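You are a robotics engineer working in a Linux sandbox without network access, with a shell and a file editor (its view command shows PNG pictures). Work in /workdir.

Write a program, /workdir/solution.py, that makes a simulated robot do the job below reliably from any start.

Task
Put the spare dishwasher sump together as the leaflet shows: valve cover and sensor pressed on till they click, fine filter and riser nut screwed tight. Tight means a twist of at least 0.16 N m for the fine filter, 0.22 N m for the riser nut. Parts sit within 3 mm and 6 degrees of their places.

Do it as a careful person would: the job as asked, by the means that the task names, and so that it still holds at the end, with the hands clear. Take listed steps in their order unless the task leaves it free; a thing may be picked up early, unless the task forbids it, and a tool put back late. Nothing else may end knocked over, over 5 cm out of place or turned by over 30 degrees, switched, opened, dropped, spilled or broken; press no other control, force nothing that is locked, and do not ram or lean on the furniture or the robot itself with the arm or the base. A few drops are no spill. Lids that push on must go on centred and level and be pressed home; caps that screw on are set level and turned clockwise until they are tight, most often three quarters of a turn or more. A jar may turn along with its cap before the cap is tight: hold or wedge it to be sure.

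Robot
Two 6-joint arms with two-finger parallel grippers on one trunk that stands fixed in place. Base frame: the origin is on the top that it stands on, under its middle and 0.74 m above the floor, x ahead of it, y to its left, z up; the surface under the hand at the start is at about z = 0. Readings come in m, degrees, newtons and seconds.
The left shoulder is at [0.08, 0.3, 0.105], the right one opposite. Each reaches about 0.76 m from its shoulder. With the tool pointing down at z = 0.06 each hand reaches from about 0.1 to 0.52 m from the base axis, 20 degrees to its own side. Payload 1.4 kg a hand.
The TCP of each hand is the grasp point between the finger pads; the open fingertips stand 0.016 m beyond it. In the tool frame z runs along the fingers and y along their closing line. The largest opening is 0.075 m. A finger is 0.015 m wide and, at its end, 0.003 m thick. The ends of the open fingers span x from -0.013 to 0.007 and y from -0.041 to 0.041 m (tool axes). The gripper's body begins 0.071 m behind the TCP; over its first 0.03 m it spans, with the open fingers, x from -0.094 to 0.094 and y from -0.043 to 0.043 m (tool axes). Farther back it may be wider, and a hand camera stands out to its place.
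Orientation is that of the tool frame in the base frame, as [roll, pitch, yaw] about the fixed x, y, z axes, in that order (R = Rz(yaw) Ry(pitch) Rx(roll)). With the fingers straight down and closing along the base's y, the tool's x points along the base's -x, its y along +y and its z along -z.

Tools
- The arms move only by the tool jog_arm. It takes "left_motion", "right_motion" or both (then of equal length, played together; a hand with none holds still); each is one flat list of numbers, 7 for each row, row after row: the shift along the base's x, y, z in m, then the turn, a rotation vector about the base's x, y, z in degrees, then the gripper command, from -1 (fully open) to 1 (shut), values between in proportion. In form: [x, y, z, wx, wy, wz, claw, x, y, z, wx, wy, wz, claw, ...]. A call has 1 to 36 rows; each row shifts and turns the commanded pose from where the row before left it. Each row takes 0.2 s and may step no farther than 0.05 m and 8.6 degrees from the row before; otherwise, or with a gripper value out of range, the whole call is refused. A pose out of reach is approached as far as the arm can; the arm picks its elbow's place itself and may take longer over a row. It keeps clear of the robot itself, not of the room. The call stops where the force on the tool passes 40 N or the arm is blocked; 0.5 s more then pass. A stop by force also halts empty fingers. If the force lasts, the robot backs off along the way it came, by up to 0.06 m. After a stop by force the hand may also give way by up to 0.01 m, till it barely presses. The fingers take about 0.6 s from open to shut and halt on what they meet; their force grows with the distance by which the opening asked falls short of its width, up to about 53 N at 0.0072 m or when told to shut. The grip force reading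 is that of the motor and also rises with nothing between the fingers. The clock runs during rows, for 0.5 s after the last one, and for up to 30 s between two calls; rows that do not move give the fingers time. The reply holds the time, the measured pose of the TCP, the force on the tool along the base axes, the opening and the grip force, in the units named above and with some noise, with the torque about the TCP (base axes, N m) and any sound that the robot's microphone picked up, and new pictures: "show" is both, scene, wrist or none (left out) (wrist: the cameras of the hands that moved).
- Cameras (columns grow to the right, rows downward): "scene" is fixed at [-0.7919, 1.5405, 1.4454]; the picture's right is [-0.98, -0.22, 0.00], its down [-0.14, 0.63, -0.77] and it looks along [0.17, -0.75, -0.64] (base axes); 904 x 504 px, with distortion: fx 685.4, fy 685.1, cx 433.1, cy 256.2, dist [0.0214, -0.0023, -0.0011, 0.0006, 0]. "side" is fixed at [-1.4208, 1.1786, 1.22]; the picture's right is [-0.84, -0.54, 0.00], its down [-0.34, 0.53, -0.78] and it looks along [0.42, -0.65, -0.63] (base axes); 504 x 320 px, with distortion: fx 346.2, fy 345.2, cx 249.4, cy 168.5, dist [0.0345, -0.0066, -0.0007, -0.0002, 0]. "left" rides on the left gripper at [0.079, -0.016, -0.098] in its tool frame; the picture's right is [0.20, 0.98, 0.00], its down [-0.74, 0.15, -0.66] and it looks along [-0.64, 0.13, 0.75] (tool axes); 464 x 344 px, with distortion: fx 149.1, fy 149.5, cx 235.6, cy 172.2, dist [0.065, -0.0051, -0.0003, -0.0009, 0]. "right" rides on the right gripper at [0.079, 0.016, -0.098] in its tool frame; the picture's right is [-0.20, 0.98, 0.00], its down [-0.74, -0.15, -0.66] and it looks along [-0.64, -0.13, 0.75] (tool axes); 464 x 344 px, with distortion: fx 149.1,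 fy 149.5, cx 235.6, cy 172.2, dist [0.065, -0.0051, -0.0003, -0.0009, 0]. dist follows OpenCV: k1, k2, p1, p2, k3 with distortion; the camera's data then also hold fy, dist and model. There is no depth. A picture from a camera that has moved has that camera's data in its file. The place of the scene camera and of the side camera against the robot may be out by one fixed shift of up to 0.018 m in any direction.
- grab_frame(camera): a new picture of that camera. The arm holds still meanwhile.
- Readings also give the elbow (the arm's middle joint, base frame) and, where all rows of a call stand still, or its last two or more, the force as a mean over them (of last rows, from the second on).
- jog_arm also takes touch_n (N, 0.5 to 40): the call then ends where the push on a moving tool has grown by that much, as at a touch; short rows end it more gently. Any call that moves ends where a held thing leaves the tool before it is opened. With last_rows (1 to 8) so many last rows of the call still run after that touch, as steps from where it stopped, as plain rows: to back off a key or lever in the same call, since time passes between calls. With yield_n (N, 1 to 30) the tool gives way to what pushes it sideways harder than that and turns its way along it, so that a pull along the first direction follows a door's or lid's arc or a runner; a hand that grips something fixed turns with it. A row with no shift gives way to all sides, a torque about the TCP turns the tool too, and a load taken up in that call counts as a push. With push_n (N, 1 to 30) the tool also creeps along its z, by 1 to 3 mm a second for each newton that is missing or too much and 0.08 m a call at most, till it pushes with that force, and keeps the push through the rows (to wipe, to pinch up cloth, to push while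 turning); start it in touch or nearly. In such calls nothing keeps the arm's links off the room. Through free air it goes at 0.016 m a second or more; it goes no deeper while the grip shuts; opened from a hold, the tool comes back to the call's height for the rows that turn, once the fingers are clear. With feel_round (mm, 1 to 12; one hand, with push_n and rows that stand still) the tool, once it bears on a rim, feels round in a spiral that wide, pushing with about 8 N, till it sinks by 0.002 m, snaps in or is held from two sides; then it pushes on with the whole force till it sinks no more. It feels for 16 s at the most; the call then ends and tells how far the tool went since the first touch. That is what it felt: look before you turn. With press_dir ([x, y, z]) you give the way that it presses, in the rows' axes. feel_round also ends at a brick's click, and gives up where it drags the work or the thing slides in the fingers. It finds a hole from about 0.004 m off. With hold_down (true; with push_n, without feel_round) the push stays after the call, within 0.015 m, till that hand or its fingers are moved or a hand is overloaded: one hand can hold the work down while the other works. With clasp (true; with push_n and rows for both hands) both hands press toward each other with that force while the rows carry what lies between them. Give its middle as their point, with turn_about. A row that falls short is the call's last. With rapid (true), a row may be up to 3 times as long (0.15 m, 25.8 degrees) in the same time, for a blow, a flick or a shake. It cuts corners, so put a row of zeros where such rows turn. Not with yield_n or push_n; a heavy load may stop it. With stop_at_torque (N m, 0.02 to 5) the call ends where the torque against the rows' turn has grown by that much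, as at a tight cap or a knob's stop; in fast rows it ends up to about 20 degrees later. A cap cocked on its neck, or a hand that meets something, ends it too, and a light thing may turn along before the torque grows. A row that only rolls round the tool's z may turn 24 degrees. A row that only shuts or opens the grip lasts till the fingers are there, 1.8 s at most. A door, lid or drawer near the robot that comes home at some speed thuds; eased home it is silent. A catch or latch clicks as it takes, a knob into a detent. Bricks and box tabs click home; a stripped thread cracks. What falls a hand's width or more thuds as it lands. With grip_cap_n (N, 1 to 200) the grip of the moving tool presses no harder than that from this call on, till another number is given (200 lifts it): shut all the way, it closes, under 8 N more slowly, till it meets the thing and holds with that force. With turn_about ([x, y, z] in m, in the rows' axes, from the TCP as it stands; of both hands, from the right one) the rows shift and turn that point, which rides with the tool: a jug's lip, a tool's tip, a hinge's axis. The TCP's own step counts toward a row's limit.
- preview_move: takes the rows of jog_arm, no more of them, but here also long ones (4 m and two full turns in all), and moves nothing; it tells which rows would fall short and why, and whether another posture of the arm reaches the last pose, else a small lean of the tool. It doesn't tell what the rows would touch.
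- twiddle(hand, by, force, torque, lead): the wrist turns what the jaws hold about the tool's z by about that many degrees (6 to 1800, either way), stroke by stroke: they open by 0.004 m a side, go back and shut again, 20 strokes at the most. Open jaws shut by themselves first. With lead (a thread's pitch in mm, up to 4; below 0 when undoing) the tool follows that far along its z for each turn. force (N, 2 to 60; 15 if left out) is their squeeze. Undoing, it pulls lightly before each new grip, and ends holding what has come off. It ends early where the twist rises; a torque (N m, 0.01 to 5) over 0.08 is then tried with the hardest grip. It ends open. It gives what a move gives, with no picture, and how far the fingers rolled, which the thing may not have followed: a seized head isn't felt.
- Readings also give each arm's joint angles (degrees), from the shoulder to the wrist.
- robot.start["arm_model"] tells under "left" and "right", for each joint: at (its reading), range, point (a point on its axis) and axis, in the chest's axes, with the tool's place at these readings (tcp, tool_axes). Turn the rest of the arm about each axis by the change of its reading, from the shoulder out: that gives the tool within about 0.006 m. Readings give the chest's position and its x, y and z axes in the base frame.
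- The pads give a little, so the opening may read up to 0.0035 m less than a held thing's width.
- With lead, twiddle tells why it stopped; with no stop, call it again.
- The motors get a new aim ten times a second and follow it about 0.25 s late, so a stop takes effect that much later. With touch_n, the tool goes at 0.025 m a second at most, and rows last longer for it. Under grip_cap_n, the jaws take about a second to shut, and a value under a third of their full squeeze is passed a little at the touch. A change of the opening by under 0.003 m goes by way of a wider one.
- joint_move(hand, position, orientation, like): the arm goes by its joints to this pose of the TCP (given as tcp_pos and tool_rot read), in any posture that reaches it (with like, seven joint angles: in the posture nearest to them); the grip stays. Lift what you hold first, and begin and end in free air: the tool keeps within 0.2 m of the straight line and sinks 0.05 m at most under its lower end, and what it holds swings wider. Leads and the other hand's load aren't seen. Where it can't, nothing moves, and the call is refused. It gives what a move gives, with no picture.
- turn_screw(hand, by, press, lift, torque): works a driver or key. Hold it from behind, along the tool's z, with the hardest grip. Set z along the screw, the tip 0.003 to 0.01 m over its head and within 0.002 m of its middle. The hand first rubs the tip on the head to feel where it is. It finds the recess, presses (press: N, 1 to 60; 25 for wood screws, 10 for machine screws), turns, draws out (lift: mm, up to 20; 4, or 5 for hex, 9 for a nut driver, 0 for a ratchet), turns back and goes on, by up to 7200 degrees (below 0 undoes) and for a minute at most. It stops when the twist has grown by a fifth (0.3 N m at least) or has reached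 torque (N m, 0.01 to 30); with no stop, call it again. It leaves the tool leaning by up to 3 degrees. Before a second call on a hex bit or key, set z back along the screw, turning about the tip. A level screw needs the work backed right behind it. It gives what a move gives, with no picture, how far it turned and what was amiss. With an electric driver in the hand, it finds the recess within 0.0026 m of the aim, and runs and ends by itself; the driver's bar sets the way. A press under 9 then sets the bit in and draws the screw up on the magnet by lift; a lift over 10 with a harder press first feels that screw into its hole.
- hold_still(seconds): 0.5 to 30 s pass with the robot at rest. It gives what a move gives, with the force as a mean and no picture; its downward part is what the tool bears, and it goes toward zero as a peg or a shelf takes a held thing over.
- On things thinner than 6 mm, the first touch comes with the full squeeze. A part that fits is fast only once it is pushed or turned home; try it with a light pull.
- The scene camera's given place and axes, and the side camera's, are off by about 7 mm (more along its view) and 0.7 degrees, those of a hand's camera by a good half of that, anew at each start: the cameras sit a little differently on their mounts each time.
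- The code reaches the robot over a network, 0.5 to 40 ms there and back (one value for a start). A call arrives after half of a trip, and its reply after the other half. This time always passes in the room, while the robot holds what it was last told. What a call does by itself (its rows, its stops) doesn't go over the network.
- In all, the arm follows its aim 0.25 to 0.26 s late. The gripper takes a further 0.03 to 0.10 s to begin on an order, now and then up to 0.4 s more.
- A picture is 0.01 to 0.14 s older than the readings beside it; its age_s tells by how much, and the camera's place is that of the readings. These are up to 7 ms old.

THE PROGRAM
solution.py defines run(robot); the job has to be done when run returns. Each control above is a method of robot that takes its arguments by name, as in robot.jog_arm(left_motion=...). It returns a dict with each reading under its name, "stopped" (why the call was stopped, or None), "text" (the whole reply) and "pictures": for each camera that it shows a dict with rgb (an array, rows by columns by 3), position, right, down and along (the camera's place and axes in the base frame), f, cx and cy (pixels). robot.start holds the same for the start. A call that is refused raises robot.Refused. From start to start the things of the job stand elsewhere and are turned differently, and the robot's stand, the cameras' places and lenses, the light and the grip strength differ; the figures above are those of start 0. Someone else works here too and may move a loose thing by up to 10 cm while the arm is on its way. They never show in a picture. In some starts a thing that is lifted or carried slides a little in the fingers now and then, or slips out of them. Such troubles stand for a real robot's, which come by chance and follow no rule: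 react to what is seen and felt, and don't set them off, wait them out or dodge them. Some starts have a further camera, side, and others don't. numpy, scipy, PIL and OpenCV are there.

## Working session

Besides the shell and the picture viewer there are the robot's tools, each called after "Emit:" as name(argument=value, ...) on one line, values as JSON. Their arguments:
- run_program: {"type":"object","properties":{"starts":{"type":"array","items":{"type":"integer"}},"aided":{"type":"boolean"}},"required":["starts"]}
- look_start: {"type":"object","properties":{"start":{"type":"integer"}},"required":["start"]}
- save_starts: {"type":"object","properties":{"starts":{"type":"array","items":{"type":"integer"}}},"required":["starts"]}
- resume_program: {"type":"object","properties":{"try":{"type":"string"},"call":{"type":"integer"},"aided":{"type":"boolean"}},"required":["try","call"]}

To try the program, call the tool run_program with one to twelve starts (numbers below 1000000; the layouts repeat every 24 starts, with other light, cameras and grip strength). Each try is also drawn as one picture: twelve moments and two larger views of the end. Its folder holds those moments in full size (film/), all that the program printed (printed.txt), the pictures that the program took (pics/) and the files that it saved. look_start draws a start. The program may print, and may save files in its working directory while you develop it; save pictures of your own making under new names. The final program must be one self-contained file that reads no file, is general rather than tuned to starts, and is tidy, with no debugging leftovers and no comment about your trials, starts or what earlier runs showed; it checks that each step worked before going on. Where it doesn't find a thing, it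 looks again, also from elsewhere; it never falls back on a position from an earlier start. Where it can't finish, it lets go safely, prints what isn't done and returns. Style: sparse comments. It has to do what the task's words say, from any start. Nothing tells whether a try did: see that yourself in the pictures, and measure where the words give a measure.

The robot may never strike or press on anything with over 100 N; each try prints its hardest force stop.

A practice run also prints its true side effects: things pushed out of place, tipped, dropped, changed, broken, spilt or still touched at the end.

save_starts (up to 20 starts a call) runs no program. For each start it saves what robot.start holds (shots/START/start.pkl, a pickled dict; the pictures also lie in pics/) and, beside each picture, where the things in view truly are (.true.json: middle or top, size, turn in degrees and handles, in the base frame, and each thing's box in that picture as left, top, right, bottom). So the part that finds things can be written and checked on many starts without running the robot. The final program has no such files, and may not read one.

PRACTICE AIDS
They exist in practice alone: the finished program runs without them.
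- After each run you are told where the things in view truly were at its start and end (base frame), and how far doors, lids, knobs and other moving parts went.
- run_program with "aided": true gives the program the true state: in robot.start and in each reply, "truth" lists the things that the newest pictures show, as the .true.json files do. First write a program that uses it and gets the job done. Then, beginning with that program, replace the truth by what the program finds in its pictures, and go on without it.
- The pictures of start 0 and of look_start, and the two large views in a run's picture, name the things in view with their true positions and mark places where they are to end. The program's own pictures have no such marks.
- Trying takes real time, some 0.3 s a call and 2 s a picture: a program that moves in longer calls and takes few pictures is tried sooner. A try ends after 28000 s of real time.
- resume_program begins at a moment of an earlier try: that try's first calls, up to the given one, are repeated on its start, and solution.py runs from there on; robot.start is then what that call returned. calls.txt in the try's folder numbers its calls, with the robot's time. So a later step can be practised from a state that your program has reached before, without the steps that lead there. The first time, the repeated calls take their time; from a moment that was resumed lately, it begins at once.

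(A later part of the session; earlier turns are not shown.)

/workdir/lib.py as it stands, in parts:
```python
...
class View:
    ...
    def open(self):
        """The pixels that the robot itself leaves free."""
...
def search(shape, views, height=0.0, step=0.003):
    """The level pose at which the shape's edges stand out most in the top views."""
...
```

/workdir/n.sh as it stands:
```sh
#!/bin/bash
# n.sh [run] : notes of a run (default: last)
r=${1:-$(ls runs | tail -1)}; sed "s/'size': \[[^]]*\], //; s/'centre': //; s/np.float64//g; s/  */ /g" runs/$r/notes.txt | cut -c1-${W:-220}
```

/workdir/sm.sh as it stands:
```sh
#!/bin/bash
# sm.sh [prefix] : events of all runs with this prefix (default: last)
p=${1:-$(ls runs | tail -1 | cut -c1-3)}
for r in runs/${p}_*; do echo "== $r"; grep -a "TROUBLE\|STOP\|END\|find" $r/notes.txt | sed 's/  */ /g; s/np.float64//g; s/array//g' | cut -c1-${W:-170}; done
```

Emit:
run_program(starts=[110,111,113,116,122,101,144,124], aided=true)

```text
start 110: the program ran to its end; ended at 951 s after 532 calls; force stops 0; side effects: none; picture: runs/033_start110/film.png
truly, at the start (base frame, m): spare sump unit middle [0.323, 0.159, 0.041], turned -95.0 degrees; valve ball middle [0.421, -0.111, 0.008], turned 7.0 degrees; riser seal middle [0.2, 0.375, 0.016], turned -78.0 degrees; sieve plate middle [0.363, 0.466, 0.025], turned -151.0 degrees; coarse strainer middle [0.109, 0.006, 0.025], turned -92.0 degrees; valve cover middle [0.436, -0.206, 0.008], turned 169.0 degrees; water sensor middle [0.442, -0.032, 0.008], turned 88.0 degrees; fine filter middle [0.165, -0.106, 0.034], turned -57.0 degrees; riser nut middle [0.305, -0.251, 0.009], turned -63.0 degrees; red tea towel middle [0.35, -0.323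, 0.021], its own corners [[0.224, -0.327, 0.001], [0.316, -0.373, 0.001], [0.482, -0.266, 0.001], [0.378, -0.37, 0.025]], 19% lying open; blue parts tray middle [0.277, 0.392, 0.008], turned -78.0 degrees; beige parts tray middle [0.301, -0.079, 0.007], turned -90.0 degrees; sump leaflet middle [0.604, 0.172, 0.133], turned -93.0 degrees; green glass cloth middle [0.303, 0.647, 0.022], its own corners [[0.358, 0.699, 0.007], [0.318, 0.6, 0.001], [0.367, 0.617, 0.032], [0.238, 0.773, 0.001]], 25% lying open; beige narrow tray middle [0.311, -0.184, -0.305], turned -90.0 degrees
truly, at the end (base frame, m): spare sump unit middle [0.322, 0.157, 0.041], turned -94.0 degrees; sieve plate middle [0.306, 0.157, 0.072], turned -94.0 degrees; coarse strainer middle [0.308, 0.201, 0.079], turned 85.0 degrees; fine filter middle [0.308, 0.2, 0.05], turned -81.0 degrees; riser nut middle [0.321, 0.109, 0.073], turned -164.0 degrees; blue parts tray middle [0.277, 0.392, 0.008], turned -78.0 degrees; red tea towel middle [0.35, -0.323, 0.021], its own corners [[0.224, -0.327, 0.001], [0.316, -0.373, 0.001], [0.482, -0.266, 0.001], [0.378, -0.37, 0.025]], 19% lying open; green glass cloth middle [0.303, 0.647, 0.022], its own corners [[0.358, 0.699, 0.007], [0.318, 0.6, 0.001], [0.367, 0.617, 0.032], [0.238, 0.773, 0.001]], 25% lying open; beige parts tray middle [0.301, -0.079, 0.007], turned -90.0 degrees
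riser seal: it has slipped out of the fingers
sieve plate: the left arm does not reach
The sump is assembled.

start 111: the program ran to its end; ended at 746 s after 426 calls; force stops 0; side effects: none; picture: runs/033_start111/film.png
truly, at the start (base frame, m): spare sump unit middle [0.316, 0.156, 0.041], turned -90.0 degrees; valve ball middle [0.265, -0.229, 0.008], turned 123.0 degrees; riser seal middle [0.215, 0.39, 0.016], turned -88.0 degrees; sieve plate middle [0.391, 0.433, 0.025], turned -147.0 degrees; coarse strainer middle [0.375, -0.117, 0.029], turned -159.0 degrees; valve cover middle [0.44, -0.203, 0.008], turned 177.0 degrees; water sensor middle [0.052, -0.161, 0.01], turned 174.0 degrees; fine filter middle [0.329, -0.259, 0.034], turned 119.0 degrees; riser nut middle [0.085, -0.119, 0.009], turned 174.0 degrees; red tea towel middle [0.347, -0.332, 0.026], its own corners [[0.231, -0.325, 0.001], [0.315, -0.374, 0.001], [0.475, -0.269, 0.001], [0.42, -0.369, 0.002]], 17% lying open; blue parts tray middle [0.293, 0.392, 0.008], turned -88.0 degrees; beige parts tray middle [0.301, -0.079, 0.007], turned -90.0 degrees; sump leaflet middle [0.586, 0.156, 0.133], turned -90.0 degrees; green glass cloth middle [0.303, 0.647, 0.022], its own corners [[0.358, 0.699, 0.007], [0.318, 0.6, 0.001], [0.367, 0.617, 0.032], [0.238, 0.773, 0.001]], 25% lying open
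truly, at the end (base frame, m): spare sump unit middle [0.316, 0.156, 0.041], turned -90.0 degrees; sieve plate middle [0.298, 0.156, 0.072], turned -90.0 degrees; coarse strainer middle [0.298, 0.198, 0.077], turned -91.0 degrees; fine filter middle [0.298, 0.198, 0.048], turned -62.0 degrees; riser nut middle [0.318, 0.108, 0.073], turned 37.0 degrees; blue parts tray middle [0.293, 0.393, 0.008], turned -88.0 degrees; red tea towel middle [0.346, -0.323, 0.02], its own corners [[0.224, -0.327, 0.001], [0.315, -0.374, 0.001], [0.478, -0.271, 0.001], [0.427, -0.359, 0.011]], 19% lying open; green glass cloth middle [0.303, 0.647, 0.022], its own corners [[0.358, 0.699, 0.007], [0.318, 0.6, 0.001], [0.367, 0.617, 0.032], [0.238, 0.773, 0.001]], 25% lying open; beige parts tray middle [0.301, -0.079, 0.007], turned -90.0 degrees; sump leaflet middle [0.586, 0.156, 0.133], turned -90.0 degrees
The sump is assembled.

start 113: the program ran to its end; ended at 733 s after 408 calls; force stops 0; side effects: none; picture: runs/033_start113/film.png
truly, at the start (base frame, m): spare sump unit middle [0.316, -0.127, 0.041], turned -90.0 degrees; valve ball middle [0.312, -0.5, 0.008], turned -87.0 degrees; riser seal middle [0.211, 0.099, 0.016], turned -84.0 degrees; sieve plate middle [0.388, 0.148, 0.024], turned -127.0 degrees; coarse strainer middle [0.363, -0.537, 0.025], turned 157.0 degrees; valve cover middle [0.276, -0.343, 0.012], turned -144.0 degrees; water sensor middle [0.316, -0.392, 0.014], turned 151.0 degrees; fine filter middle [0.183, -0.537, 0.034], turned -21.0 degrees; riser nut middle [0.143, -0.41, 0.009], turned -64.0 degrees; red tea towel middle [0.346, -0.606, 0.022], its own corners [[0.225, -0.609, 0.001], [0.316, -0.656, 0.001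], [0.475, -0.541, 0.001], [0.385, -0.651, 0.018]], 18% lying open; blue parts tray middle [0.289, 0.107, 0.008], turned -84.0 degrees; green glass cloth middle [0.303, 0.364, 0.022], its own corners [[0.358, 0.416, 0.007], [0.318, 0.318, 0.001], [0.367, 0.334, 0.032], [0.238, 0.49, 0.001]], 25% lying open; beige parts tray middle [0.301, -0.374, 0.007], turned -91.0 degrees; sump leaflet middle [0.586, -0.127, 0.133], turned -90.0 degrees
truly, at the end (base frame, m): spare sump unit middle [0.316, -0.127, 0.041], turned -90.0 degrees; riser seal middle [0.318, -0.175, 0.057], turned 115.0 degrees; sieve plate middle [0.298, -0.128, 0.072], turned -90.0 degrees; coarse strainer middle [0.299, -0.085, 0.077], turned 89.0 degrees; valve cover middle [0.27, -0.139, 0.051], turned -109.0 degrees; fine filter middle [0.298, -0.085, 0.048], turned 81.0 degrees; riser nut middle [0.319, -0.175, 0.073], turned -40.0 degrees; green glass cloth middle [0.303, 0.364, 0.022], its own corners [[0.358, 0.416, 0.007], [0.318, 0.318, 0.001], [0.367, 0.334, 0.032], [0.238, 0.49, 0.001]], 25% lying open; beige parts tray middle [0.301, -0.374, 0.007], turned -91.0 degrees; red tea towel middle [0.347, -0.603, 0.021], its own corners [[0.223, -0.61, 0.001], [0.316, -0.656, 0.001], [0.477, -0.541, 0.001], [0.385, -0.647, 0.022]], 19% lying open; blue parts tray middle [0.289, 0.107, 0.008], turned -84.0 degrees
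The sump is assembled.

start 116: the program ran to its end; ended at 864 s after 480 calls; force stops 0; side effects: none; picture: runs/033_start116/film.png
truly, at the start (base frame, m): spare sump unit middle [0.32, 0.166, 0.041], turned -83.0 degrees; valve ball middle [0.264, -0.23, 0.008], turned 137.0 degrees; riser seal middle [0.198, 0.388, 0.016], turned -83.0 degrees; sieve plate middle [0.305, 0.401, 0.026], turned -83.0 degrees; coarse strainer middle [0.437, -0.197, 0.025], turned -169.0 degrees; valve cover middle [0.076, 0.062, 0.008], turned -45.0 degrees; water sensor middle [0.292, -0.149, 0.012], turned 0.0 degrees; fine filter middle [0.371, -0.078, 0.038], turned 132.0 degrees; riser nut middle [0.131, -0.061, 0.009], turned 147.0 degrees; red tea towel middle [0.35, -0.323, 0.021], its own corners [[0.225, -0.327, 0.001], [0.316, -0.373, 0.001], [0.49, -0.273, 0.001], [0.38, -0.37, 0.023]], 19% lying open; blue parts tray middle [0.275, 0.397, 0.008], turned -83.0 degrees; beige parts tray middle [0.301, -0.079, 0.007], turned -90.0 degrees; sump leaflet middle [0.586, 0.156, 0.133], turned -90.0 degrees; green glass cloth middle [0.303, 0.647, 0.022], its own corners [[0.358, 0.699, 0.007], [0.318, 0.6, 0.001], [0.367, 0.617, 0.032], [0.238, 0.773, 0.001]], 25% lying open
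truly, at the end (base frame, m): spare sump unit middle [0.32, 0.166, 0.041], turned -83.0 degrees; riser seal middle [0.328, 0.119, 0.057], turned -164.0 degrees; sieve plate middle [0.302, 0.164, 0.072], turned -83.0 degrees; coarse strainer middle [0.297, 0.207, 0.077], turned 97.0 degrees; valve cover middle [0.276, 0.149, 0.051], turned 40.0 degrees; fine filter middle [0.297, 0.206, 0.048], turned -103.0 degrees; riser nut middle [0.328, 0.119, 0.073], turned -155.0 degrees; blue parts tray middle [0.276, 0.397, 0.008], turned -83.0 degrees; red tea towel middle [0.35, -0.323, 0.021], its own corners [[0.225, -0.327, 0.001], [0.316, -0.373, 0.001], [0.49, -0.273, 0.001], [0.38, -0.37, 0.023]], 19% lying open; green glass cloth middle [0.303, 0.647, 0.022], its own corners [[0.358, 0.699, 0.007], [0.318, 0.6, 0.001], [0.367, 0.617, 0.032], [0.238, 0.773, 0.001]], 25% lying open; beige parts tray middle [0.301, -0.079, 0.007], turned -90.0 degrees
The sump is assembled.

start 122: the program ran to its end; ended at 886 s after 471 calls; force stops 0; side effects: none; picture: runs/033_start122/film.png
truly, at the start (base frame, m): spare sump unit middle [0.295, 0.152, 0.041], turned -95.0 degrees; valve ball middle [0.442, -0.138, 0.008], turned 137.0 degrees; riser seal middle [0.195, 0.398, 0.016], turned -90.0 degrees; sieve plate middle [0.32, 0.49, 0.025], turned -146.0 degrees; coarse strainer middle [0.351, -0.259, 0.025], turned -27.0 degrees; valve cover middle [0.151, -0.032, 0.008], turned -59.0 degrees; fine filter middle [0.363, -0.027, 0.038], turned -90.0 degrees; riser nut middle [0.101, -0.131, 0.009], turned -39.0 degrees; red tea towel middle [0.348, -0.327, 0.024], its own corners [[0.224, -0.326, 0.001], [0.316, -0.374, 0.001],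 [0.489, -0.275, 0.001], [0.394, -0.366, 0.005]], 18% lying open; blue parts tray middle [0.273, 0.398, 0.008], turned -90.0 degrees; beige parts tray middle [0.301, -0.079, 0.007], turned -90.0 degrees; sump leaflet middle [0.586, 0.156, 0.133], turned -90.0 degrees; green glass cloth middle [0.303, 0.647, 0.022], its own corners [[0.358, 0.699, 0.007], [0.318, 0.6, 0.001], [0.367, 0.617, 0.032], [0.238, 0.773, 0.001]], 25% lying open; drain pump motor middle [0.361, 0.156, -0.271], turned -90.0 degrees; spares tray middle [0.361, 0.316, -0.306], turned -90.0 degrees; beige narrow tray middle [0.311, -0.184, -0.305], turned -90.0 degrees
truly, at the end (base frame, m): spare sump unit middle [0.295, 0.152, 0.041], turned -95.0 degrees; sieve plate middle [0.278, 0.152, 0.072], turned -95.0 degrees; coarse strainer middle [0.281, 0.195, 0.077], turned -94.0 degrees; fine filter middle [0.281, 0.195, 0.048], turned -124.0 degrees; riser nut middle [0.294, 0.104, 0.073], turned 11.0 degrees; blue parts tray middle [0.273, 0.397, 0.008], turned -90.0 degrees; red tea towel middle [0.347, -0.325, 0.021], its own corners [[0.222, -0.327, 0.001], [0.315, -0.374, 0.001], [0.49, -0.275, 0.001], [0.397, -0.367, 0.008]], 18% lying open; green glass cloth middle [0.303, 0.647, 0.022], its own corners [[0.358, 0.698, 0.006], [0.318, 0.6, 0.001], [0.367, 0.617, 0.032], [0.238, 0.773, 0.001]], 25% lying open; beige parts tray middle [0.301, -0.079, 0.007], turned -90.0 degrees; sump leaflet middle [0.586, 0.156, 0.133], turned -90.0 degrees
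valve ball: the right arm does not get there
sieve plate: it has slipped out of the fingers
sieve plate: the left arm finds no free way
coarse strainer: the fingers missed it
The sump is assembled.

start 101: the program ran to its end; ended at 792 s after 463 calls; force stops 0; side effects: none; picture: runs/033_start101/film.png
truly, at the start (base frame, m): spare sump unit middle [0.313, 0.155, 0.041], turned -86.0 degrees; valve ball middle [0.442, -0.06, 0.008], turned -93.0 degrees; riser seal middle [0.204, 0.382, 0.016], turned -86.0 degrees; sieve plate middle [0.311, 0.39, 0.026], turned -86.0 degrees; coarse strainer middle [0.101, 0.038, 0.025], turned 145.0 degrees; valve cover middle [0.413, -0.229, 0.008], turned -144.0 degrees; fine filter middle [0.244, -0.111, 0.038], turned -56.0 degrees; riser nut middle [0.089, -0.079, 0.009], turned 117.0 degrees; red tea towel middle [0.35, -0.323, 0.021], its own corners [[0.225, -0.327, 0.001], [0.316, -0.373, 0.001], [0.49, -0.273, 0.001], [0.38, -0.37, 0.023]], 19% lying open; blue parts tray middle [0.281, 0.388, 0.008], turned -86.0 degrees; beige parts tray middle [0.305, -0.086, 0.007], turned -97.0 degrees; sump leaflet middle [0.599, 0.165, 0.133], turned -93.0 degrees; green glass cloth middle [0.303, 0.647, 0.022], its own corners [[0.358, 0.699, 0.007], [0.318, 0.6, 0.001], [0.367, 0.617, 0.032], [0.238, 0.773, 0.001]], 25% lying open; beige narrow tray middle [0.311, -0.184, -0.305], turned -90.0 degrees
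truly, at the end (base frame, m): spare sump unit middle [0.313, 0.155, 0.041], turned -86.0 degrees; sieve plate middle [0.296, 0.153, 0.072], turned -85.0 degrees; coarse strainer middle [0.293, 0.195, 0.077], turned 96.0 degrees; fine filter middle [0.293, 0.196, 0.048], turned 120.0 degrees; riser nut middle [0.319, 0.107, 0.073], turned 176.0 degrees; blue parts tray middle [0.282, 0.388, 0.008], turned -86.0 degrees; red tea towel middle [0.35, -0.323, 0.021], its own corners [[0.225, -0.327, 0.001], [0.316, -0.373, 0.001], [0.49, -0.273, 0.001], [0.38, -0.37, 0.023]], 19% lying open; green glass cloth middle [0.303, 0.647, 0.022], its own corners [[0.358, 0.699, 0.007], [0.318, 0.6, 0.001], [0.367, 0.617, 0.032], [0.238, 0.773, 0.001]], 25% lying open; beige parts tray middle [0.305, -0.086, 0.007], turned -97.0 degrees; sump leaflet middle [0.599, 0.165, 0.133], turned -93.0 degrees
valve ball: the right arm does not get there
The sump is assembled.

start 144: the program ran to its end; ended at 698 s after 417 calls; force stops 0; side effects: none; picture: runs/033_start144/film.png
truly, at the start (base frame, m): spare sump unit middle [0.319, 0.159, 0.041], turned -91.0 degrees; valve ball middle [0.105, 0.045, 0.008], turned -162.0 degrees; riser seal middle [0.207, 0.387, 0.016], turned -81.0 degrees; sieve plate middle [0.227, 0.458, 0.025], turned 161.0 degrees; coarse strainer middle [0.376, -0.162, 0.029], turned 140.0 degrees; valve cover middle [0.31, -0.104, 0.012], turned 136.0 degrees; water sensor middle [0.107, -0.017, 0.01], turned -61.0 degrees; fine filter middle [0.303, -0.259, 0.034], turned -104.0 degrees; riser nut middle [0.281, -0.165, 0.013], turned 38.0 degrees; red tea towel middle [0.35, -0.327, 0.02], its own corners [[0.226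, -0.326, 0.001], [0.316, -0.373, 0.001], [0.474, -0.258, 0.001], [0.396, -0.364, 0.02]], 19% lying open; blue parts tray middle [0.284, 0.399, 0.008], turned -81.0 degrees; beige parts tray middle [0.309, -0.091, 0.007], turned -88.0 degrees; sump leaflet middle [0.61, 0.17, 0.133], turned -91.0 degrees; green glass cloth middle [0.303, 0.647, 0.022], its own corners [[0.358, 0.699, 0.007], [0.318, 0.6, 0.001], [0.367, 0.617, 0.032], [0.238, 0.773, 0.001]], 25% lying open; beige narrow tray middle [0.311, -0.184, -0.305], turned -90.0 degrees
truly, at the end (base frame, m): spare sump unit middle [0.319, 0.159, 0.041], turned -92.0 degrees; sieve plate middle [0.3, 0.159, 0.072], turned -91.0 degrees; coarse strainer middle [0.302, 0.202, 0.077], turned 90.0 degrees; fine filter middle [0.302, 0.202, 0.048], turned 40.0 degrees; riser nut middle [0.32, 0.111, 0.073], turned 17.0 degrees; blue parts tray middle [0.284, 0.399, 0.008], turned -81.0 degrees; red tea towel middle [0.35, -0.327, 0.02], its own corners [[0.226, -0.326, 0.001], [0.316, -0.373, 0.001], [0.474, -0.258, 0.001], [0.396, -0.364, 0.02]], 19% lying open; green glass cloth middle [0.303, 0.647, 0.022], its own corners [[0.358, 0.699, 0.007], [0.318, 0.6, 0.001], [0.367, 0.617, 0.032], [0.238, 0.773, 0.001]], 25% lying open; beige parts tray middle [0.309, -0.091, 0.007], turned -88.0 degrees
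The sump is assembled.

start 124: the program ran to its end; ended at 940 s after 532 calls; force stops 0; side effects: none; picture: runs/033_start124/film.png
truly, at the start (base frame, m): spare sump unit middle [0.287, 0.192, 0.041], turned -87.0 degrees; riser seal middle [0.194, 0.434, 0.016], turned -82.0 degrees; sieve plate middle [0.383, 0.496, 0.024], turned -140.0 degrees; coarse strainer middle [0.397, -0.183, 0.025], turned -150.0 degrees; valve cover middle [0.108, 0.0, 0.008], turned -134.0 degrees; fine filter middle [0.273, -0.096, 0.038], turned -131.0 degrees; riser nut middle [0.404, -0.045, 0.009], turned 154.0 degrees; red tea towel middle [0.315, -0.288, 0.021], its own corners [[0.189, -0.292, 0.001], [0.281, -0.338, 0.001], [0.454, -0.237, 0.001], [0.345, -0.334, 0.023]], 19% lying open; sump leaflet middle [0.55, 0.191, 0.133], turned -90.0 degrees; blue parts tray middle [0.271, 0.446, 0.008], turned -82.0 degrees; beige parts tray middle [0.266, -0.044, 0.007], turned -90.0 degrees; green glass cloth middle [0.268, 0.682, 0.022], its own corners [[0.322, 0.734, 0.007], [0.283, 0.636, 0.001], [0.331, 0.653, 0.032], [0.203, 0.808, 0.001]], 25% lying open; drain pump motor middle [0.325, 0.191, -0.271], turned -90.0 degrees; spares tray middle [0.325, 0.351, -0.306], turned -90.0 degrees; beige narrow tray middle [0.275, -0.149, -0.305], turned -90.0 degrees; spray disc middle [0.205, -0.149, -0.302], turned -90.0 degrees
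truly, at the end (base frame, m): spare sump unit middle [0.287, 0.192, 0.041], turned -87.0 degrees; sieve plate middle [0.269, 0.192, 0.072], turned -87.0 degrees; coarse strainer middle [0.268, 0.233, 0.077], turned 92.0 degrees; fine filter middle [0.267, 0.233, 0.048], turned -95.0 degrees; riser nut middle [0.292, 0.144, 0.073], turned 175.0 degrees; red tea towel middle [0.315, -0.288, 0.021], its own corners [[0.189, -0.292, 0.001], [0.281, -0.338, 0.001], [0.454, -0.237, 0.001], [0.345, -0.334, 0.023]], 19% lying open; blue parts tray middle [0.271, 0.446, 0.008], turned -82.0 degrees; green glass cloth middle [0.268, 0.682, 0.022], its own corners [[0.322, 0.734, 0.007], [0.283, 0.636, 0.001], [0.331, 0.653, 0.032], [0.203, 0.808, 0.001]], 25% lying open; beige parts tray middle [0.265, -0.044, 0.007], turned -90.0 degrees; sump leaflet middle [0.55, 0.191, 0.133], turned -90.0 degrees
The sump is assembled.
```

```bash
cd /workdir; ./sm.sh 033 | cut -c1-170; W=170 ./n.sh 033_start110 | grep -v ' spot ' | tail -52
```

```text
== runs/033_start101
95 TROUBLE valve ball the right arm does not get there
107 find_sump 0.85 [-0.9 -0.3 0.5 6.5 2.7 -5.8]
203 find valve cover (([140.1, -60.1, 8. ]), (0.0013599863829753755))
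270 find riser nut (([160.7, 60.6, 9. ]), (0.0009496273689208211))
463 END 1449 65
== runs/033_start110
108 STOP stopped in row 5 (left hand): the held thing left the tool; the commanded pose is now the measured one
108 TROUBLE riser seal it has slipped out of the fingers
114 find_sump 0.95 [ 0.1 0. 0.5 -3.2 0.7 2.8]
122 find riser seal (([322.6, 117.1, 62.3]), (2.6765963773581536))
175 find water sensor (([161.4, 60. , 8. ]), (89.85986101607813))
199 find water sensor (([121.7, 79.3, 9.5]), (9.731147076521665e-05))
277 TROUBLE sieve plate the left arm does not reach
290 find sieve plate (([274.9, 398.7, 25.8]), (0.9443139296096227))
294 find_sump 0.92 [-0.2 -0.9 -0.2 1.8 -0.6 -6.3]
532 END 1640 96
== runs/033_start111
426 END 1388 63
== runs/033_start113
408 END 1377 57
== runs/033_start116
120 find water sensor (([170. , 59.3, 8.5]), (93.87718793640052))
142 find water sensor (([140.7, 59.7, 8.2]), (91.25458381100545))
171 find water sensor (([121.9, 20. , 9.5]), (5.110532438071468e-05))
480 END 1528 124
== runs/033_start122
81 TROUBLE valve ball the right arm does not get there
93 find_sump 0.82 [ 0.6 0.1 0.9 -3.9 -1.2 2.9]
169 STOP stopped in row 9 (left hand): the held thing left the tool; the commanded pose is now the measured one
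169 TROUBLE sieve plate it has slipped out of the fingers
175 find_sump 0.85 [ 0.1 0.3 -0.4 1.9 -0.1 -1.3]
181 find sieve plate (([291.7, 486.8, 25. ]), (4.8382050239309695))
188 TROUBLE sieve plate the left arm finds no free way
201 find sieve plate (([270.5, 395.4, 25.7]), (0.6604486897075467))
205 find_sump 0.8 [-0.5 -0.8 -0.1 -0.6 0.2 -5.9]
404 TROUBLE coarse strainer the fingers missed it
410 find_sump 0.8 [ 0.5 1.1 0.3 2. -1.1 -2.3]
417 find coarse strainer (([ 345.7, -268.4, 25. ]), (0.00012254254515693655))
471 END 1669 86
== runs/033_start124
136 find water sensor (([258.6, -2.1, 12.4]), (71.69719918764144))
162 find water sensor (([102.6, 67.2, 8. ]), (89.75362331951884))
184 find water sensor (([220.1, -40. , 12. ]), (90.08285176859337))
213 find water sensor (([121.6, 58.9, 9.5]), (0.00012772978785099412))
532 END 1667 99
== runs/033_start144
417 END 1275 58
374 stroke 0.0365 119 [ 0.7 -2.1 -0.4] [1.7 0.3 0.5] [-11. 1. 4.] 
381 stroke 0.0363 120 [ 0.8 -2.1 -1.1] [ 0.2 -1.1 0.2] [20. -2. 6.] 
386 stroke 0.0365 119 [ 0.4 -1.2 -0.5] [ 2. -0.3 2.2] [-14. 10. 3.] 
390 stroke 0.0367 120 [-0.2 -1.3 -1.4] [-0.5 -0.4 2.1] [7. 3. 6.] 
397 stroke 0.0363 120 [ 0.6 -2.1 -0.6] [ 2.4 -1.1 2.1] [-5. 25. 4.] 
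403 stroke 0.0365 119 [ 0.6 -1.9 -0.6] [-0.2 0.4 0.3] [-15. -4. 5.] 
411 stroke 0.0367 3 [ 0.4 -0.6 1. ] [-1. 0.7 -0.2] [-25. -37. 0.] stopped in row 3 (left hand): the torque 
415 stroke 0.0365 119 [ 0.3 -1.7 -1.7] [ 2.1 -1.4 0.9] [-4. 23. 6.] 
422 stroke 0.0363 119 [ 1.5 -1.5 -0.5] [-3.7 0.6 -1.3] [ 17. -55. 8.] 
428 stroke 0.0365 8 [ 0.7 -0.4 0.8] [2.6 0.1 0.4] [ 5. 23. -16.] stopped in row 5 (left hand): the torque 
433 stroke 0.0367 1 [1.1 0.4 0.1] [-0.2 -0.2 0.7] [ -8. -13. -2.] stopped in row 3 (left hand): the torque 
436 sump 0.68 [-0.4 -0.9 0.5 0.5 0.6 22.3]
436 place riser nut 0.79 [-0.5 -0.3 -0.7 6. -4.4 0.1] {[0.321, 0.109, 0.073], 'tilt': 0} 0.91
436 KEEP
438 hover fine filter 0.93 [-0.7 -0.7 0.1 0.5 -0.3 -0.1]
443 down [ 0.4 -0.7 -1.8 -1.1 -3.4 3.8]
448 grip 0.0528 58.8 [-0. 0.5 1.2 -3.7 1.2 0.4]
448 wedged
451 inhand 0.93 [-0.2 0.6 0.4 -3.4 1.8 -0.1] 0.0528 (array([-5.7, -4.9, 0.6]), 0)
453 inhand 0.82 [-0.2 -0. 0.1 -0.7 0.8 0.1] 0.0528 (array([ 0. , -7.6, 0.7]), 0)
453 sump 0.86 [-0.2 -0.8 0.4 1. -0.9 22.8]
457 peck [-0.4 0.1 2.9 -3.5 5. -8.1] [0.4 0.4 0.3]
460 peck [ 0.2 0.5 3.3 0.4 -0.6 7.7] [ 2.5 -0.3 1. ]
465 in [-1.1 -0.4 -1.1 -2.7 -0.8 -0.7] [ 3.3 -1.1 -0.3]
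468 sump 0.83 [-0.7 -1.1 0.3 0.9 -0.5 22.1]
468 place fine filter 0.74 [-0.2 0.4 2.1 4.6 -1.1 -0. ] {[0.308, 0.2, 0.051], 'tilt': 0} 0.89
468 KEEP
475 stroke 0.0521 8 [-1.2 0.1 -0.7] [ 0.2 -0.5 -0.1] [ 0. -2. -4.] stopped in row 5 (left hand): the torque 
480 stroke 0.0528 40 [-0.3 0.6 -1.1] [1.4 0. 0.1] [-15. -2. 5.] stopped in row 12 (left hand): the torqu 
486 stroke 0.0524 16 [-1.2 0.5 -0.2] [ 1.9 0.4 -0.2] [-10. 0. -8.] stopped in row 7 (left hand): the torque 
489 sump 0.78 [-0.4 -0.6 0.2 0.4 -1.1 24.7]
489 place fine filter 0.75 [-0.4 0.3 1.3 4.2 0.8 0. ] {[0.308, 0.2, 0.05], 'tilt': 0} 0.95
489 KEEP
491 hover coarse strainer 0.68 [ -0.7 1.8 -0.2 -0. 0.1 -34.7]
496 down [ 0.5 1.3 -2.6 -0.1 -0.7 1.2]
498 grip 0.007 45.1 [-0. 0.3 -0.6 -0.2 -0.8 1.2]
500 inhand 0.79 [-0.4 -0.2 0.8 1.9 4.5 -1.6] 0.007 (array([-2. , -3.8, 0.5]), 0)
502 inhand 0.75 [ 0.3 -0.3 -0.7 9.1 28.9 -1.7] 0.007 (array([-2.7, -3.7, 0.2]), 0)
504 setdown [-0.1 -0.1 0.5 -4. 1.4 -0.8] coarse strainer {[0.116, -0.044, 0.026], 'tilt': 2}
506 KEEP
508 hover coarse strainer 0.74 [-0.1 0.4 0.1 -1.1 0. -3. ]
514 down [ 0.5 0.1 -1.5 2.9 4.9 0.5]
518 grip 0.007 43.1 [ 0.1 0.7 0. -2.8 -0.3 -1.1]
520 inhand 0.86 [ 1.7 -0.5 -0.4 16.2 34.1 -11.8] 0.007 (array([-2.3, -3.3, -1.2]), 1)
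522 inhand 0.94 [ 0.7 -0. 0.7 -0.7 43.8 1.9] 0.007 (array([-0.2, -7. , 0.5]), 2)
522 sump 0.77 [ 0. -0.6 0.8 -0.2 0. 21.6]
525 peck [ 0.5 -0.4 4.8 4.6 -2.2 1.7] [ 0.5 -0.6 1.2]
528 in [-0.9 0.4 2.8 -1.3 -1.8 0.5] [-0.4 0.2 2.4]
531 sump 0.77 [-0.2 -0.7 0.6 0.4 0.8 22.4]
531 place coarse strainer 0.82 [-0.1 -0.4 0.2 16.7 -6.7 -4.3] {[0.308, 0.201, 0.079], 'tilt': 0} 0.92
531 KEEP
532 END 1640 96
```

```bash
cd /workdir && cat > t75.py <<'E'
import glob,re,sys
for d in sorted(sum([glob.glob(f'runs/{p}_*') for p in sys.argv[1:]],[])):
    seq=[]; out=[]; z0=''
    for l in open(d+'/notes.txt'):
        if ' stroke ' in l:
            w=l.split(); m=re.search(r'row (\d+)',l); seq.append(w[3]+('!'+m.group(1) if m else ''))
        elif re.search('place (riser nut|fine filter)',l):
            m=re.search(r"'centre': \[(.*?)\].*'tilt': (\d+)",l); z=(m.group(1).split(',')[2].strip()[3:]+('/'+m.group(2) if m.group(2)!='0' else '')) if m else '?'
            est=re.search(r'\[(.*?)\]',l).group(1).split()[2]
            if seq:
                tot=sum(int(s.split('!')[0]) for s in seq); s=' '.join(seq); s=re.sub(r'\b(11[6-9]|12[0-2])( |$)','.',s)
                out.append(f"{'nut' if 'nut' in l else 'FIL'} {z0}>{z}({est}) [{s}]={tot}"); seq=[]
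            z0=f'{z}({est})'
    print(d[5:],' | '.join(out))
E
python3 t75.py 027 028 029 030 031 032 033
```

```text
027_start50 
027_start52 
027_start54 
027_start55 nut 82(5.6)>73(-1.5) [.........14!6 1!3]=1088 | FIL 51(1.3)>48(-1.1) [.44!13 16!7]=179
027_start57 nut 82(8.4)>73(0.5) [.........16!7 1!3]=1091 | FIL 51(1.8)>48(0.6) [.50!15 6!4]=175
027_start62 nut 82(8.)>73(0.7) [.........16!7 1!3]=1090 | FIL 51(3.4)>48(1.7) [.56!16 0!3]=175
028_start52 nut 82(8.2)>73(1.) [.........13!6 1!3]=1090 | FIL 51(2.9)>48(0.5) [.51!15 2!3]=172
028_start54 
028_start58 nut 82(9.4)>73(1.2) [.........12!6 1!4]=1087 | FIL 51(3.7)>48(-0.2) [.53!16 0!3]=172
028_start65 nut 82(7.9)>73(-0.1) [.........11!6 0!3]=1087 | FIL 51(4.3)>48(0.6) [.50!16 0!3]=170
028_start68 
028_start74 
029_start72 nut 82(7.)>73(-1.2) [.........12!6 2!3]=1087 | FIL 51(2.)>48(-0.3) [.10!5 48!14 0!3]=177
029_start73 nut 82(9.3)>73(0.1) [.........13!6 1!3]=1089 | FIL 51(1.3)>48(1.) [.52!16 2!4]=173
029_start75 nut 82(7.9)>73(-1.8) [.........13!6 1!3]=1089 | FIL 51(2.1)>48(-1.2) [.0!3 39!13 12!5]=170
029_start77 nut 82(6.7)>73(-1.1) [.........18!7 1!3]=1091 | FIL 51(2.2)>48(-1.) [11!5 .3!4 41!13 3!4]=177
029_start80 nut 82(8.1)>73(-0.5) [..2!3 .....2!3 ..7!4 1!3]=1084 | FIL 51(2.8)>48(-0.8) [.59!17 1!3]=179
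029_start83 nut 82(8.1)>73(0.1) [.........13!6 1!3]=1087 | FIL 51(2.4)>48(0.1) [.40!12 14!6]=173
029_start84 nut 82(7.2)>73(-0.2) [.1!3 ........11!6 0!3]=1083 | FIL 51(2.9)>48(-0.3) [1!3 .54!16 1!3]=175
029_start85 
030_start87 nut 82(8.8)>73(1.2) [.........15!6 1!3]=1090
030_start88 nut 82(7.)>73(-0.2) [.........12!6 0!3]=1086 | FIL 51(2.1)>48(-1.) [.52!15 1!3]=172
030_start90 nut 82(4.9)>73(-3.3) [.........19!8 0!3]=1092
030_start91 nut 82(6.1)>73(-0.7) [.........13!6 0!3]=1086 | FIL 51(1.6)>48(-1.) [.56!16 9!5]=185
030_start93 nut 82(7.4)>73(1.) [.........17!7 1!3]=1089 | FIL 51(3.2)>48(0.2) [.56!17 1!3]=176
030_start94 nut 82(7.7)>73(-1.) [.......10!5 ..6!5 4!4]=1092 | FIL 51(2.2)>48(-1.2) [6!4 .29!10 16!6]=170
030_start95 nut 82(6.3)>73(-0.2) [.........17!7 0!3]=1089 | FIL 51(2.7)>48(-1.) [.56!16 2!3]=177
030_start98 nut 82(9.)>73(-0.5) [11!5 .........5!4 2!3]=1089 | FIL 51(3.2)>48(1.2) [.0!3 53!16 8!5]=180
031_start90 nut 84/24(4.4)>73(-2.2) [.4!4 .........11!5 1!3]=1209 | FIL 51(1.9)>48(-1.6) [.51!15 1!3]=172
032_start100 nut 82(4.8)>73(-1.3) [...76!21 .....54!17 0!3]=1090 | FIL 51(1.4)>48(-2.4) [.56!16 1!3]=176
032_start102 nut 82(8.1)>73(-0.3) [.........10!5 2!4]=1089 | FIL 51(3.5)>48(0.8) [.51!15 1!4]=172
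032_start103 nut 82(8.)>73(-0.2) [2!4 .........12!6 1!3]=1088 | FIL 51(3.2)>48(-0.4) [.51!15 7!4]=177
032_start105 nut 85/20(7.2)>73(-2.2) [..........13!6 1!3]=1205 | FIL 51(0.3)>48(-1.4) [.49!15 4!3]=172
032_start106 nut 82(7.5)>73(0.) [.........4!3 4!4]=1081 | FIL 51(1.7)>48(0.2) [.48!14 3!4]=170
032_start109 nut 82(6.7)>73(-0.1) [.........14!6 1!3]=1086 | FIL 51(3.)>48(-0.4) [.50!15 1!3]=170
032_start120 
032_start97 nut 82(9.)>73(-0.) [.........14!7 0!3]=1085 | FIL 51(3.4)>48(0.1) [.48!14 5!4]=172
033_start101 nut 82(9.9)>73(0.3) [5!4 .......2!3 ..12!6 0!3]=1091 | FIL 51(2.8)>48(1.) [.5!5 48!14 1!3]=173
033_start110 nut 82(7.1)>73(-0.7) [.......3!3 ..8!5 1!3]=1087 | FIL 51(2.1)>5(1.3) [8!5 40!12 16!7]=64
033_start111 nut 82(6.6)>73(-2.) [.........11!6 1!3]=1086 | FIL 51(2.)>48(-0.9) [.50!15 4!4]=173
033_start113 nut 82(7.5)>73(-0.8) [.........16!7 1!3]=1090 | FIL 51(2.8)>48(-1.3) [.50!15 3!3]=172
033_start116 nut 82(9.7)>73(0.4) [.........15!7 1!3]=1089 | FIL 51(4.3)>48(0.2) [7!4 .38!12 7!4]=172
033_start122 nut 82(6.1)>73(-0.3) [.........14!6 1!3]=1088 | FIL 51(2.6)>48(-0.4) [.53!16 8!5]=180
033_start124 nut 82(10.1)>73(0.3) [.........13!6 1!3]=1090 | FIL 51(2.9)>48(0.2) [.48!15 3!3]=170
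033_start144 nut 82(9.)>73(-0.) [.........13!6 0!3]=1087 | FIL 51(3.)>48(-0.2) [.57!17 1!3]=177
```

```bash
cd /workdir && wc -l src/* && cat src/70_job.py
```

```text
  118 src/00_base.py
  119 src/10_linkage.py
  174 src/15_shapes.py
   84 src/17_parts.py
  104 src/20_view.py
   91 src/30_calibrate.py
   92 src/35_fit.py
   92 src/36_find.py
  225 src/40_robot.py
  201 src/50_scene.py
  239 src/60_handling.py
  239 src/70_job.py
 1778 total
PITCH = 0.003
RAISED = np.eye(6)[2]


class Job(Handler):
    """Puts the parts in their places and makes them fast."""

    def peck(self, arm, rim):
        """Dips the held part at this pose on a rim, and round it, till it goes in."""
        hand = rim @ inv(arm.held)
        self.glide(arm, frame(UP * 0.004) @ hand)
        self.settle(arm, frame(UP * 0.004) @ hand)
        depth = offset(arm.pose, hand)[2] - 0.005
        moves = np.outer([0.4 * depth, 0.75 * depth, depth], RAISED)
        spiral = [0.0003 * np.sqrt(k) * np.array([np.cos(2.4 * k), np.sin(2.4 * k), 0, 0, 0, 0]) for k in range(45)]
        for here, there in zip(spiral, spiral[1:]):
            self.wiggle(arm, moves)
            miss = offset(arm.pose @ arm.held, rim)
            note('peck', 1000 * miss, arm.force)
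            deeper = 0.003 * (0.0008 < miss[2] < 0.0028)
            if deeper:
                self.wiggle(arm, [-deeper * RAISED])
                note('more', 1000 * offset(arm.pose @ arm.held, rim), arm.force)
            if offset(arm.pose @ arm.held, rim)[2] > 0.0028:
                return
            aside = 0.7 * (miss + here) * (1 - RAISED) + there - here
            moves = aside + np.outer(deeper + np.array([0.006, 0.01, 0.01, 0.006, 0.003, 0]), RAISED)
        raise Trouble("it does not go in")

    def put_in(self, part, way):
        arm, goal = way.arm, inv(self.sump) @ way.hand @ inv(way.hold)

        def at(height, sump):
            return sump @ frame(UP * (height - goal[2, 3])) @ goal

        # the plate would hide the sump from right over it
        aside = frame(-0.07 * (part is self.plate) * self.sump[:3, 0])
        self.approach(arm, aside @ at(part.entry + 0.008, self.sump) @ inv(arm.held), way.q)
        views = self.inspect(arm, part)
        if not views:
            raise Trouble("it has shifted in the fingers")
        sump = self.sump_in(views, part.shape.at(arm.pose @ arm.held))
        if part is self.plate:
            self.glide(arm, at(part.entry + 0.008, sump) @ inv(arm.held))
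        for rim in part.rims:
            self.peck(arm, at(rim, sump))
        hand = sump @ goal @ inv(arm.held)
        draw = (sump @ goal)[:3, :3] @ part.draw * [1, 1, 0]
        if not part.clicks:
            self.settle(arm, frame(UP * 0.007 - 0.4 * draw) @ hand)
            self.lower(arm, frame(-UP * 0.001 - 0.4 * draw) @ hand)
            note('in', 1000 * offset(hand, arm.pose), arm.force)
        if draw.any():
            drawn = frame(-UP * 0.0005 + draw) @ hand
            self.glide(arm, drawn)
            note('draw', 1000 * offset(hand, arm.pose), arm.force)
            self.wiggle(arm, [offset(drawn, arm.pose) * [0.7, 0.7, 0, 0, 0, 0]])
        self.release(arm, part)
        self.rise(arm, 0.03)
        self.perch(part, self.snap(arm))

    def press(self, part, force):
        """Presses the part with the fingertips, and tells whether they got down to where its top belongs."""
        ring = part is self.seal
        homes, width = part.spins(self.sump @ part.home), 0.024 if ring else part.width / 3
        tips, rise = hand_pose(UP * (part.shape.height + TIP)), part.pose[2, 3] - homes[0, 2, 3] + 0.008 + 0.005 * ring
        askew = 20 * ring * np.abs(homes[:, :3, 0] @ part.pose[:3, 2])
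        way = min(self.ways(part, homes, tips[None], rise, askew, width), key=lambda way: way.cost)
        arm, above = way.arm, frame(UP * rise) @ way.hand
        if way.cost == np.inf:
            raise Trouble(f"no hand can press the {part.name}")
        arm.opening = width
        self.approach(arm, above, way.q)
        self.settle(arm, above)
        home = self.lower(arm, way.hand) < 0.003
        if force:
            self.jog({arm: arm.still(5)}, push_n=force)
        note('press', 1000 * offset(way.hand, arm.pose), arm.force, self.heard)
        self.glide(arm, frame(UP * 0.025) @ above)
        self.perch(part, self.snap(arm))
        return home

    def arc(self, part):
        """The arm, and the longest clockwise row of postures, that can turn the part in its place."""
        holds = np.array([flat((0, 0, 0), -yaw) for yaw in rad(np.arange(0, 360, 10))]) @ part.holds([0])[0]
        ways, runs = self.ways(part, (self.sump @ part.home)[None], holds), []
        for ring in (ways[:len(holds)], ways[len(holds):]):
            for first in range(len(ring)):
                run = []
                for way in (ring + ring)[first:first + 13]:
                    if way.cost > 3 or run and np.abs(way.q - run[-1].q).max() > 0.6:
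                        break
                    run.append(way)
                runs.append(run)
        return max(runs, key=lambda run: len(run) - sum(way.cost for way in run) / 4)

    def screw(self, part):
        """Turns the part clockwise, stroke by stroke, till a fresh grip meets the torque at once."""
        arc = self.arc(part)
        if len(arc) < 4:
            raise Trouble(f"no hand can turn the {part.name}")
        arm, hands, path = arc[0].arm, np.array([way.hand for way in arc]), np.array([way.q for way in arc])
        level, total, firm = self.lack(part)[2], 0.0, False
        arm.opening = part.width + PLAY
        self.approach(arm, frame(UP * (level + 0.022)) @ hands[0], path[0])
        while total < 6:
            start = frame(UP * (max(level - 0.002, 0) + 0.002)) @ hands
            path = arm.solve(start, path)[0]
            if total == 0 and self.lower(arm, start[0]) > 0.005:
                raise Trouble("the fingers do not get round it")
            self.settle(arm, start[0])
            self.grasp(arm, 60)
            rows = arm.rows(path, 0.2, int(2.5 * len(path)) - 2)
            rows[:, 2] -= 0.002 / len(rows)
            w = arm.width
            stop = self.jog({arm: rows}, stop_at_torque=part.torque + 0.08) or ""
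            turned = wrap(hand_yaw(hands[0]) - hand_yaw(arm.pose)) / (2 * np.pi)
            note('stroke', w, round(360 * turned), 1000 * offset(start[0], arm.pose)[:3], arm.force, 100 * arm.torque, stop[:40], self.heard)
            self.spread(arm, part.width + PLAY)
            level, total = level - PITCH * turned, total + max(turned, 0.1)
            if "torque" in stop and firm and turned < 0.06:
                break
            firm = "torque" in stop
            self.follow(arm, path[int(np.argmin(np.abs(path - arm.q).max(1)))::-1])
        self.rise(arm, 0.03)
        self.perch(part, self.snap(arm))
        return total < 6

    def lack(self, part):
        """How far the part is shifted, raised and tilted from its place."""
        place = inv(self.sump @ part.home) @ part.pose
        return np.r_[place[:3, 3], np.arccos(np.clip(place[2, 2], -1, 1))]

    def seated(self, part):
        x, y, rise, tilt = self.lack(part)
        level = tilt < 33 * part.leeway or isinstance(part.shape, Ball)
        return np.hypot(x, y) < 0.0028 and -0.006 < rise < part.leeway and level

    def engaged(self, part):
        x, y, rise, tilt = self.lack(part)
        highest = part.entry - part.home[2, 3] - 0.002
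        return np.hypot(x, y) < 0.008 and -0.006 < rise < highest and tilt < (0.13 if part.torque else 0.6)

    def fasten(self, part):
        """Makes the part fast in its place, and tells whether it now sits as it should."""
        if part.torque:
            return self.screw(part) and self.seated(part)
        if part.clicks:
            for force in (12, 17, 24):
                self.press(part, force)
                if "snap" in self.heard or not self.engaged(part):
                    break
        elif part is self.seal:
            return any(self.engaged(part) and self.press(part, 0) and self.seated(part) for _ in range(3))
        return self.seated(part)

    def advance(self, part):
        """Takes the next step with the part, and tells whether it is fitted."""
        if self.seated(part) or self.engaged(part):
            if self.fasten(part):
                return True
            if part.torque:
                raise Trouble("it does not screw home")
        plan, self.heard = None if self.covered(part) else self.plan(part), ""
        if plan is None:
            self.extract(part)
        elif self.pick(part, plan[0]):
            _, put, final = plan
            self.inspect(put.arm, part)
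            (self.put_in if final else self.set_down)(part, put)
        return False

    def let_go(self, part):
        """Empties both hands and lifts them; tells where the part was last."""
        point = self.sump[:3, 3] if part.pose is None else part.middle
        for arm in self.arms:
            if arm.held is not None:
                self.jog({arm: arm.still(4)})
                point = arm.pose[:3, 3]
                if arm.width > 0.002:
                    self.lay_aside(arm, part)
                    return None
                arm.held = arm.load = None
            if arm.opening == 0:
                self.spread(arm, arm.width + 0.009)
        return point

    def recover(self, part):
        point = self.let_go(part)
        self.find_sump()
        if point is not None:
            self.find(part, point)

    def install(self, part):
        troubles, astray = 0, part.pose is None
        for _ in range(20):
            try:
                if astray:
                    self.recover(part)
                astray, part.done = False, self.advance(part)
            except Trouble as trouble:
                print(f"{part.name}: {trouble}")
                note('TROUBLE', part.name, trouble)
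                troubles, astray = troubles + 1, True
                self.setbacks.append(self.aim)
            if part.done:
                part.pose = self.sump @ part.home
                return
            if troubles > 5:
                break
        self.give_up(part)
        raise Trouble(f"the {part.name} could not be fitted")

    def give_up(self, part):
        """Lays the part aside, or failing that lowers it onto whatever is below."""
        with suppress(Trouble):
            self.let_go(part)
        for arm in self.arms:
            if arm.held is not None:
                self.glide(arm, frame(-UP * arm.pose[2, 3]) @ arm.pose, touch_n=7)
                self.release(arm, part)
                self.rise(arm, HOVER)


def run(robot):
    job = Job(robot)
    try:
        job.survey()
        for part in job.parts:
            job.install(part)
    except (Trouble, robot.Refused) as trouble:
        print(f"Stopped: {trouble}")
    for arm in job.arms:
        try:
            job.park(arm)
        except (Trouble, robot.Refused) as trouble:
            print(f"The {arm.side} arm is not parked: {trouble}")
    left = [part.name for part in job.parts if not part.done]
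    print("Not done: " + ", ".join(left) if left else "The sump is assembled.")
```

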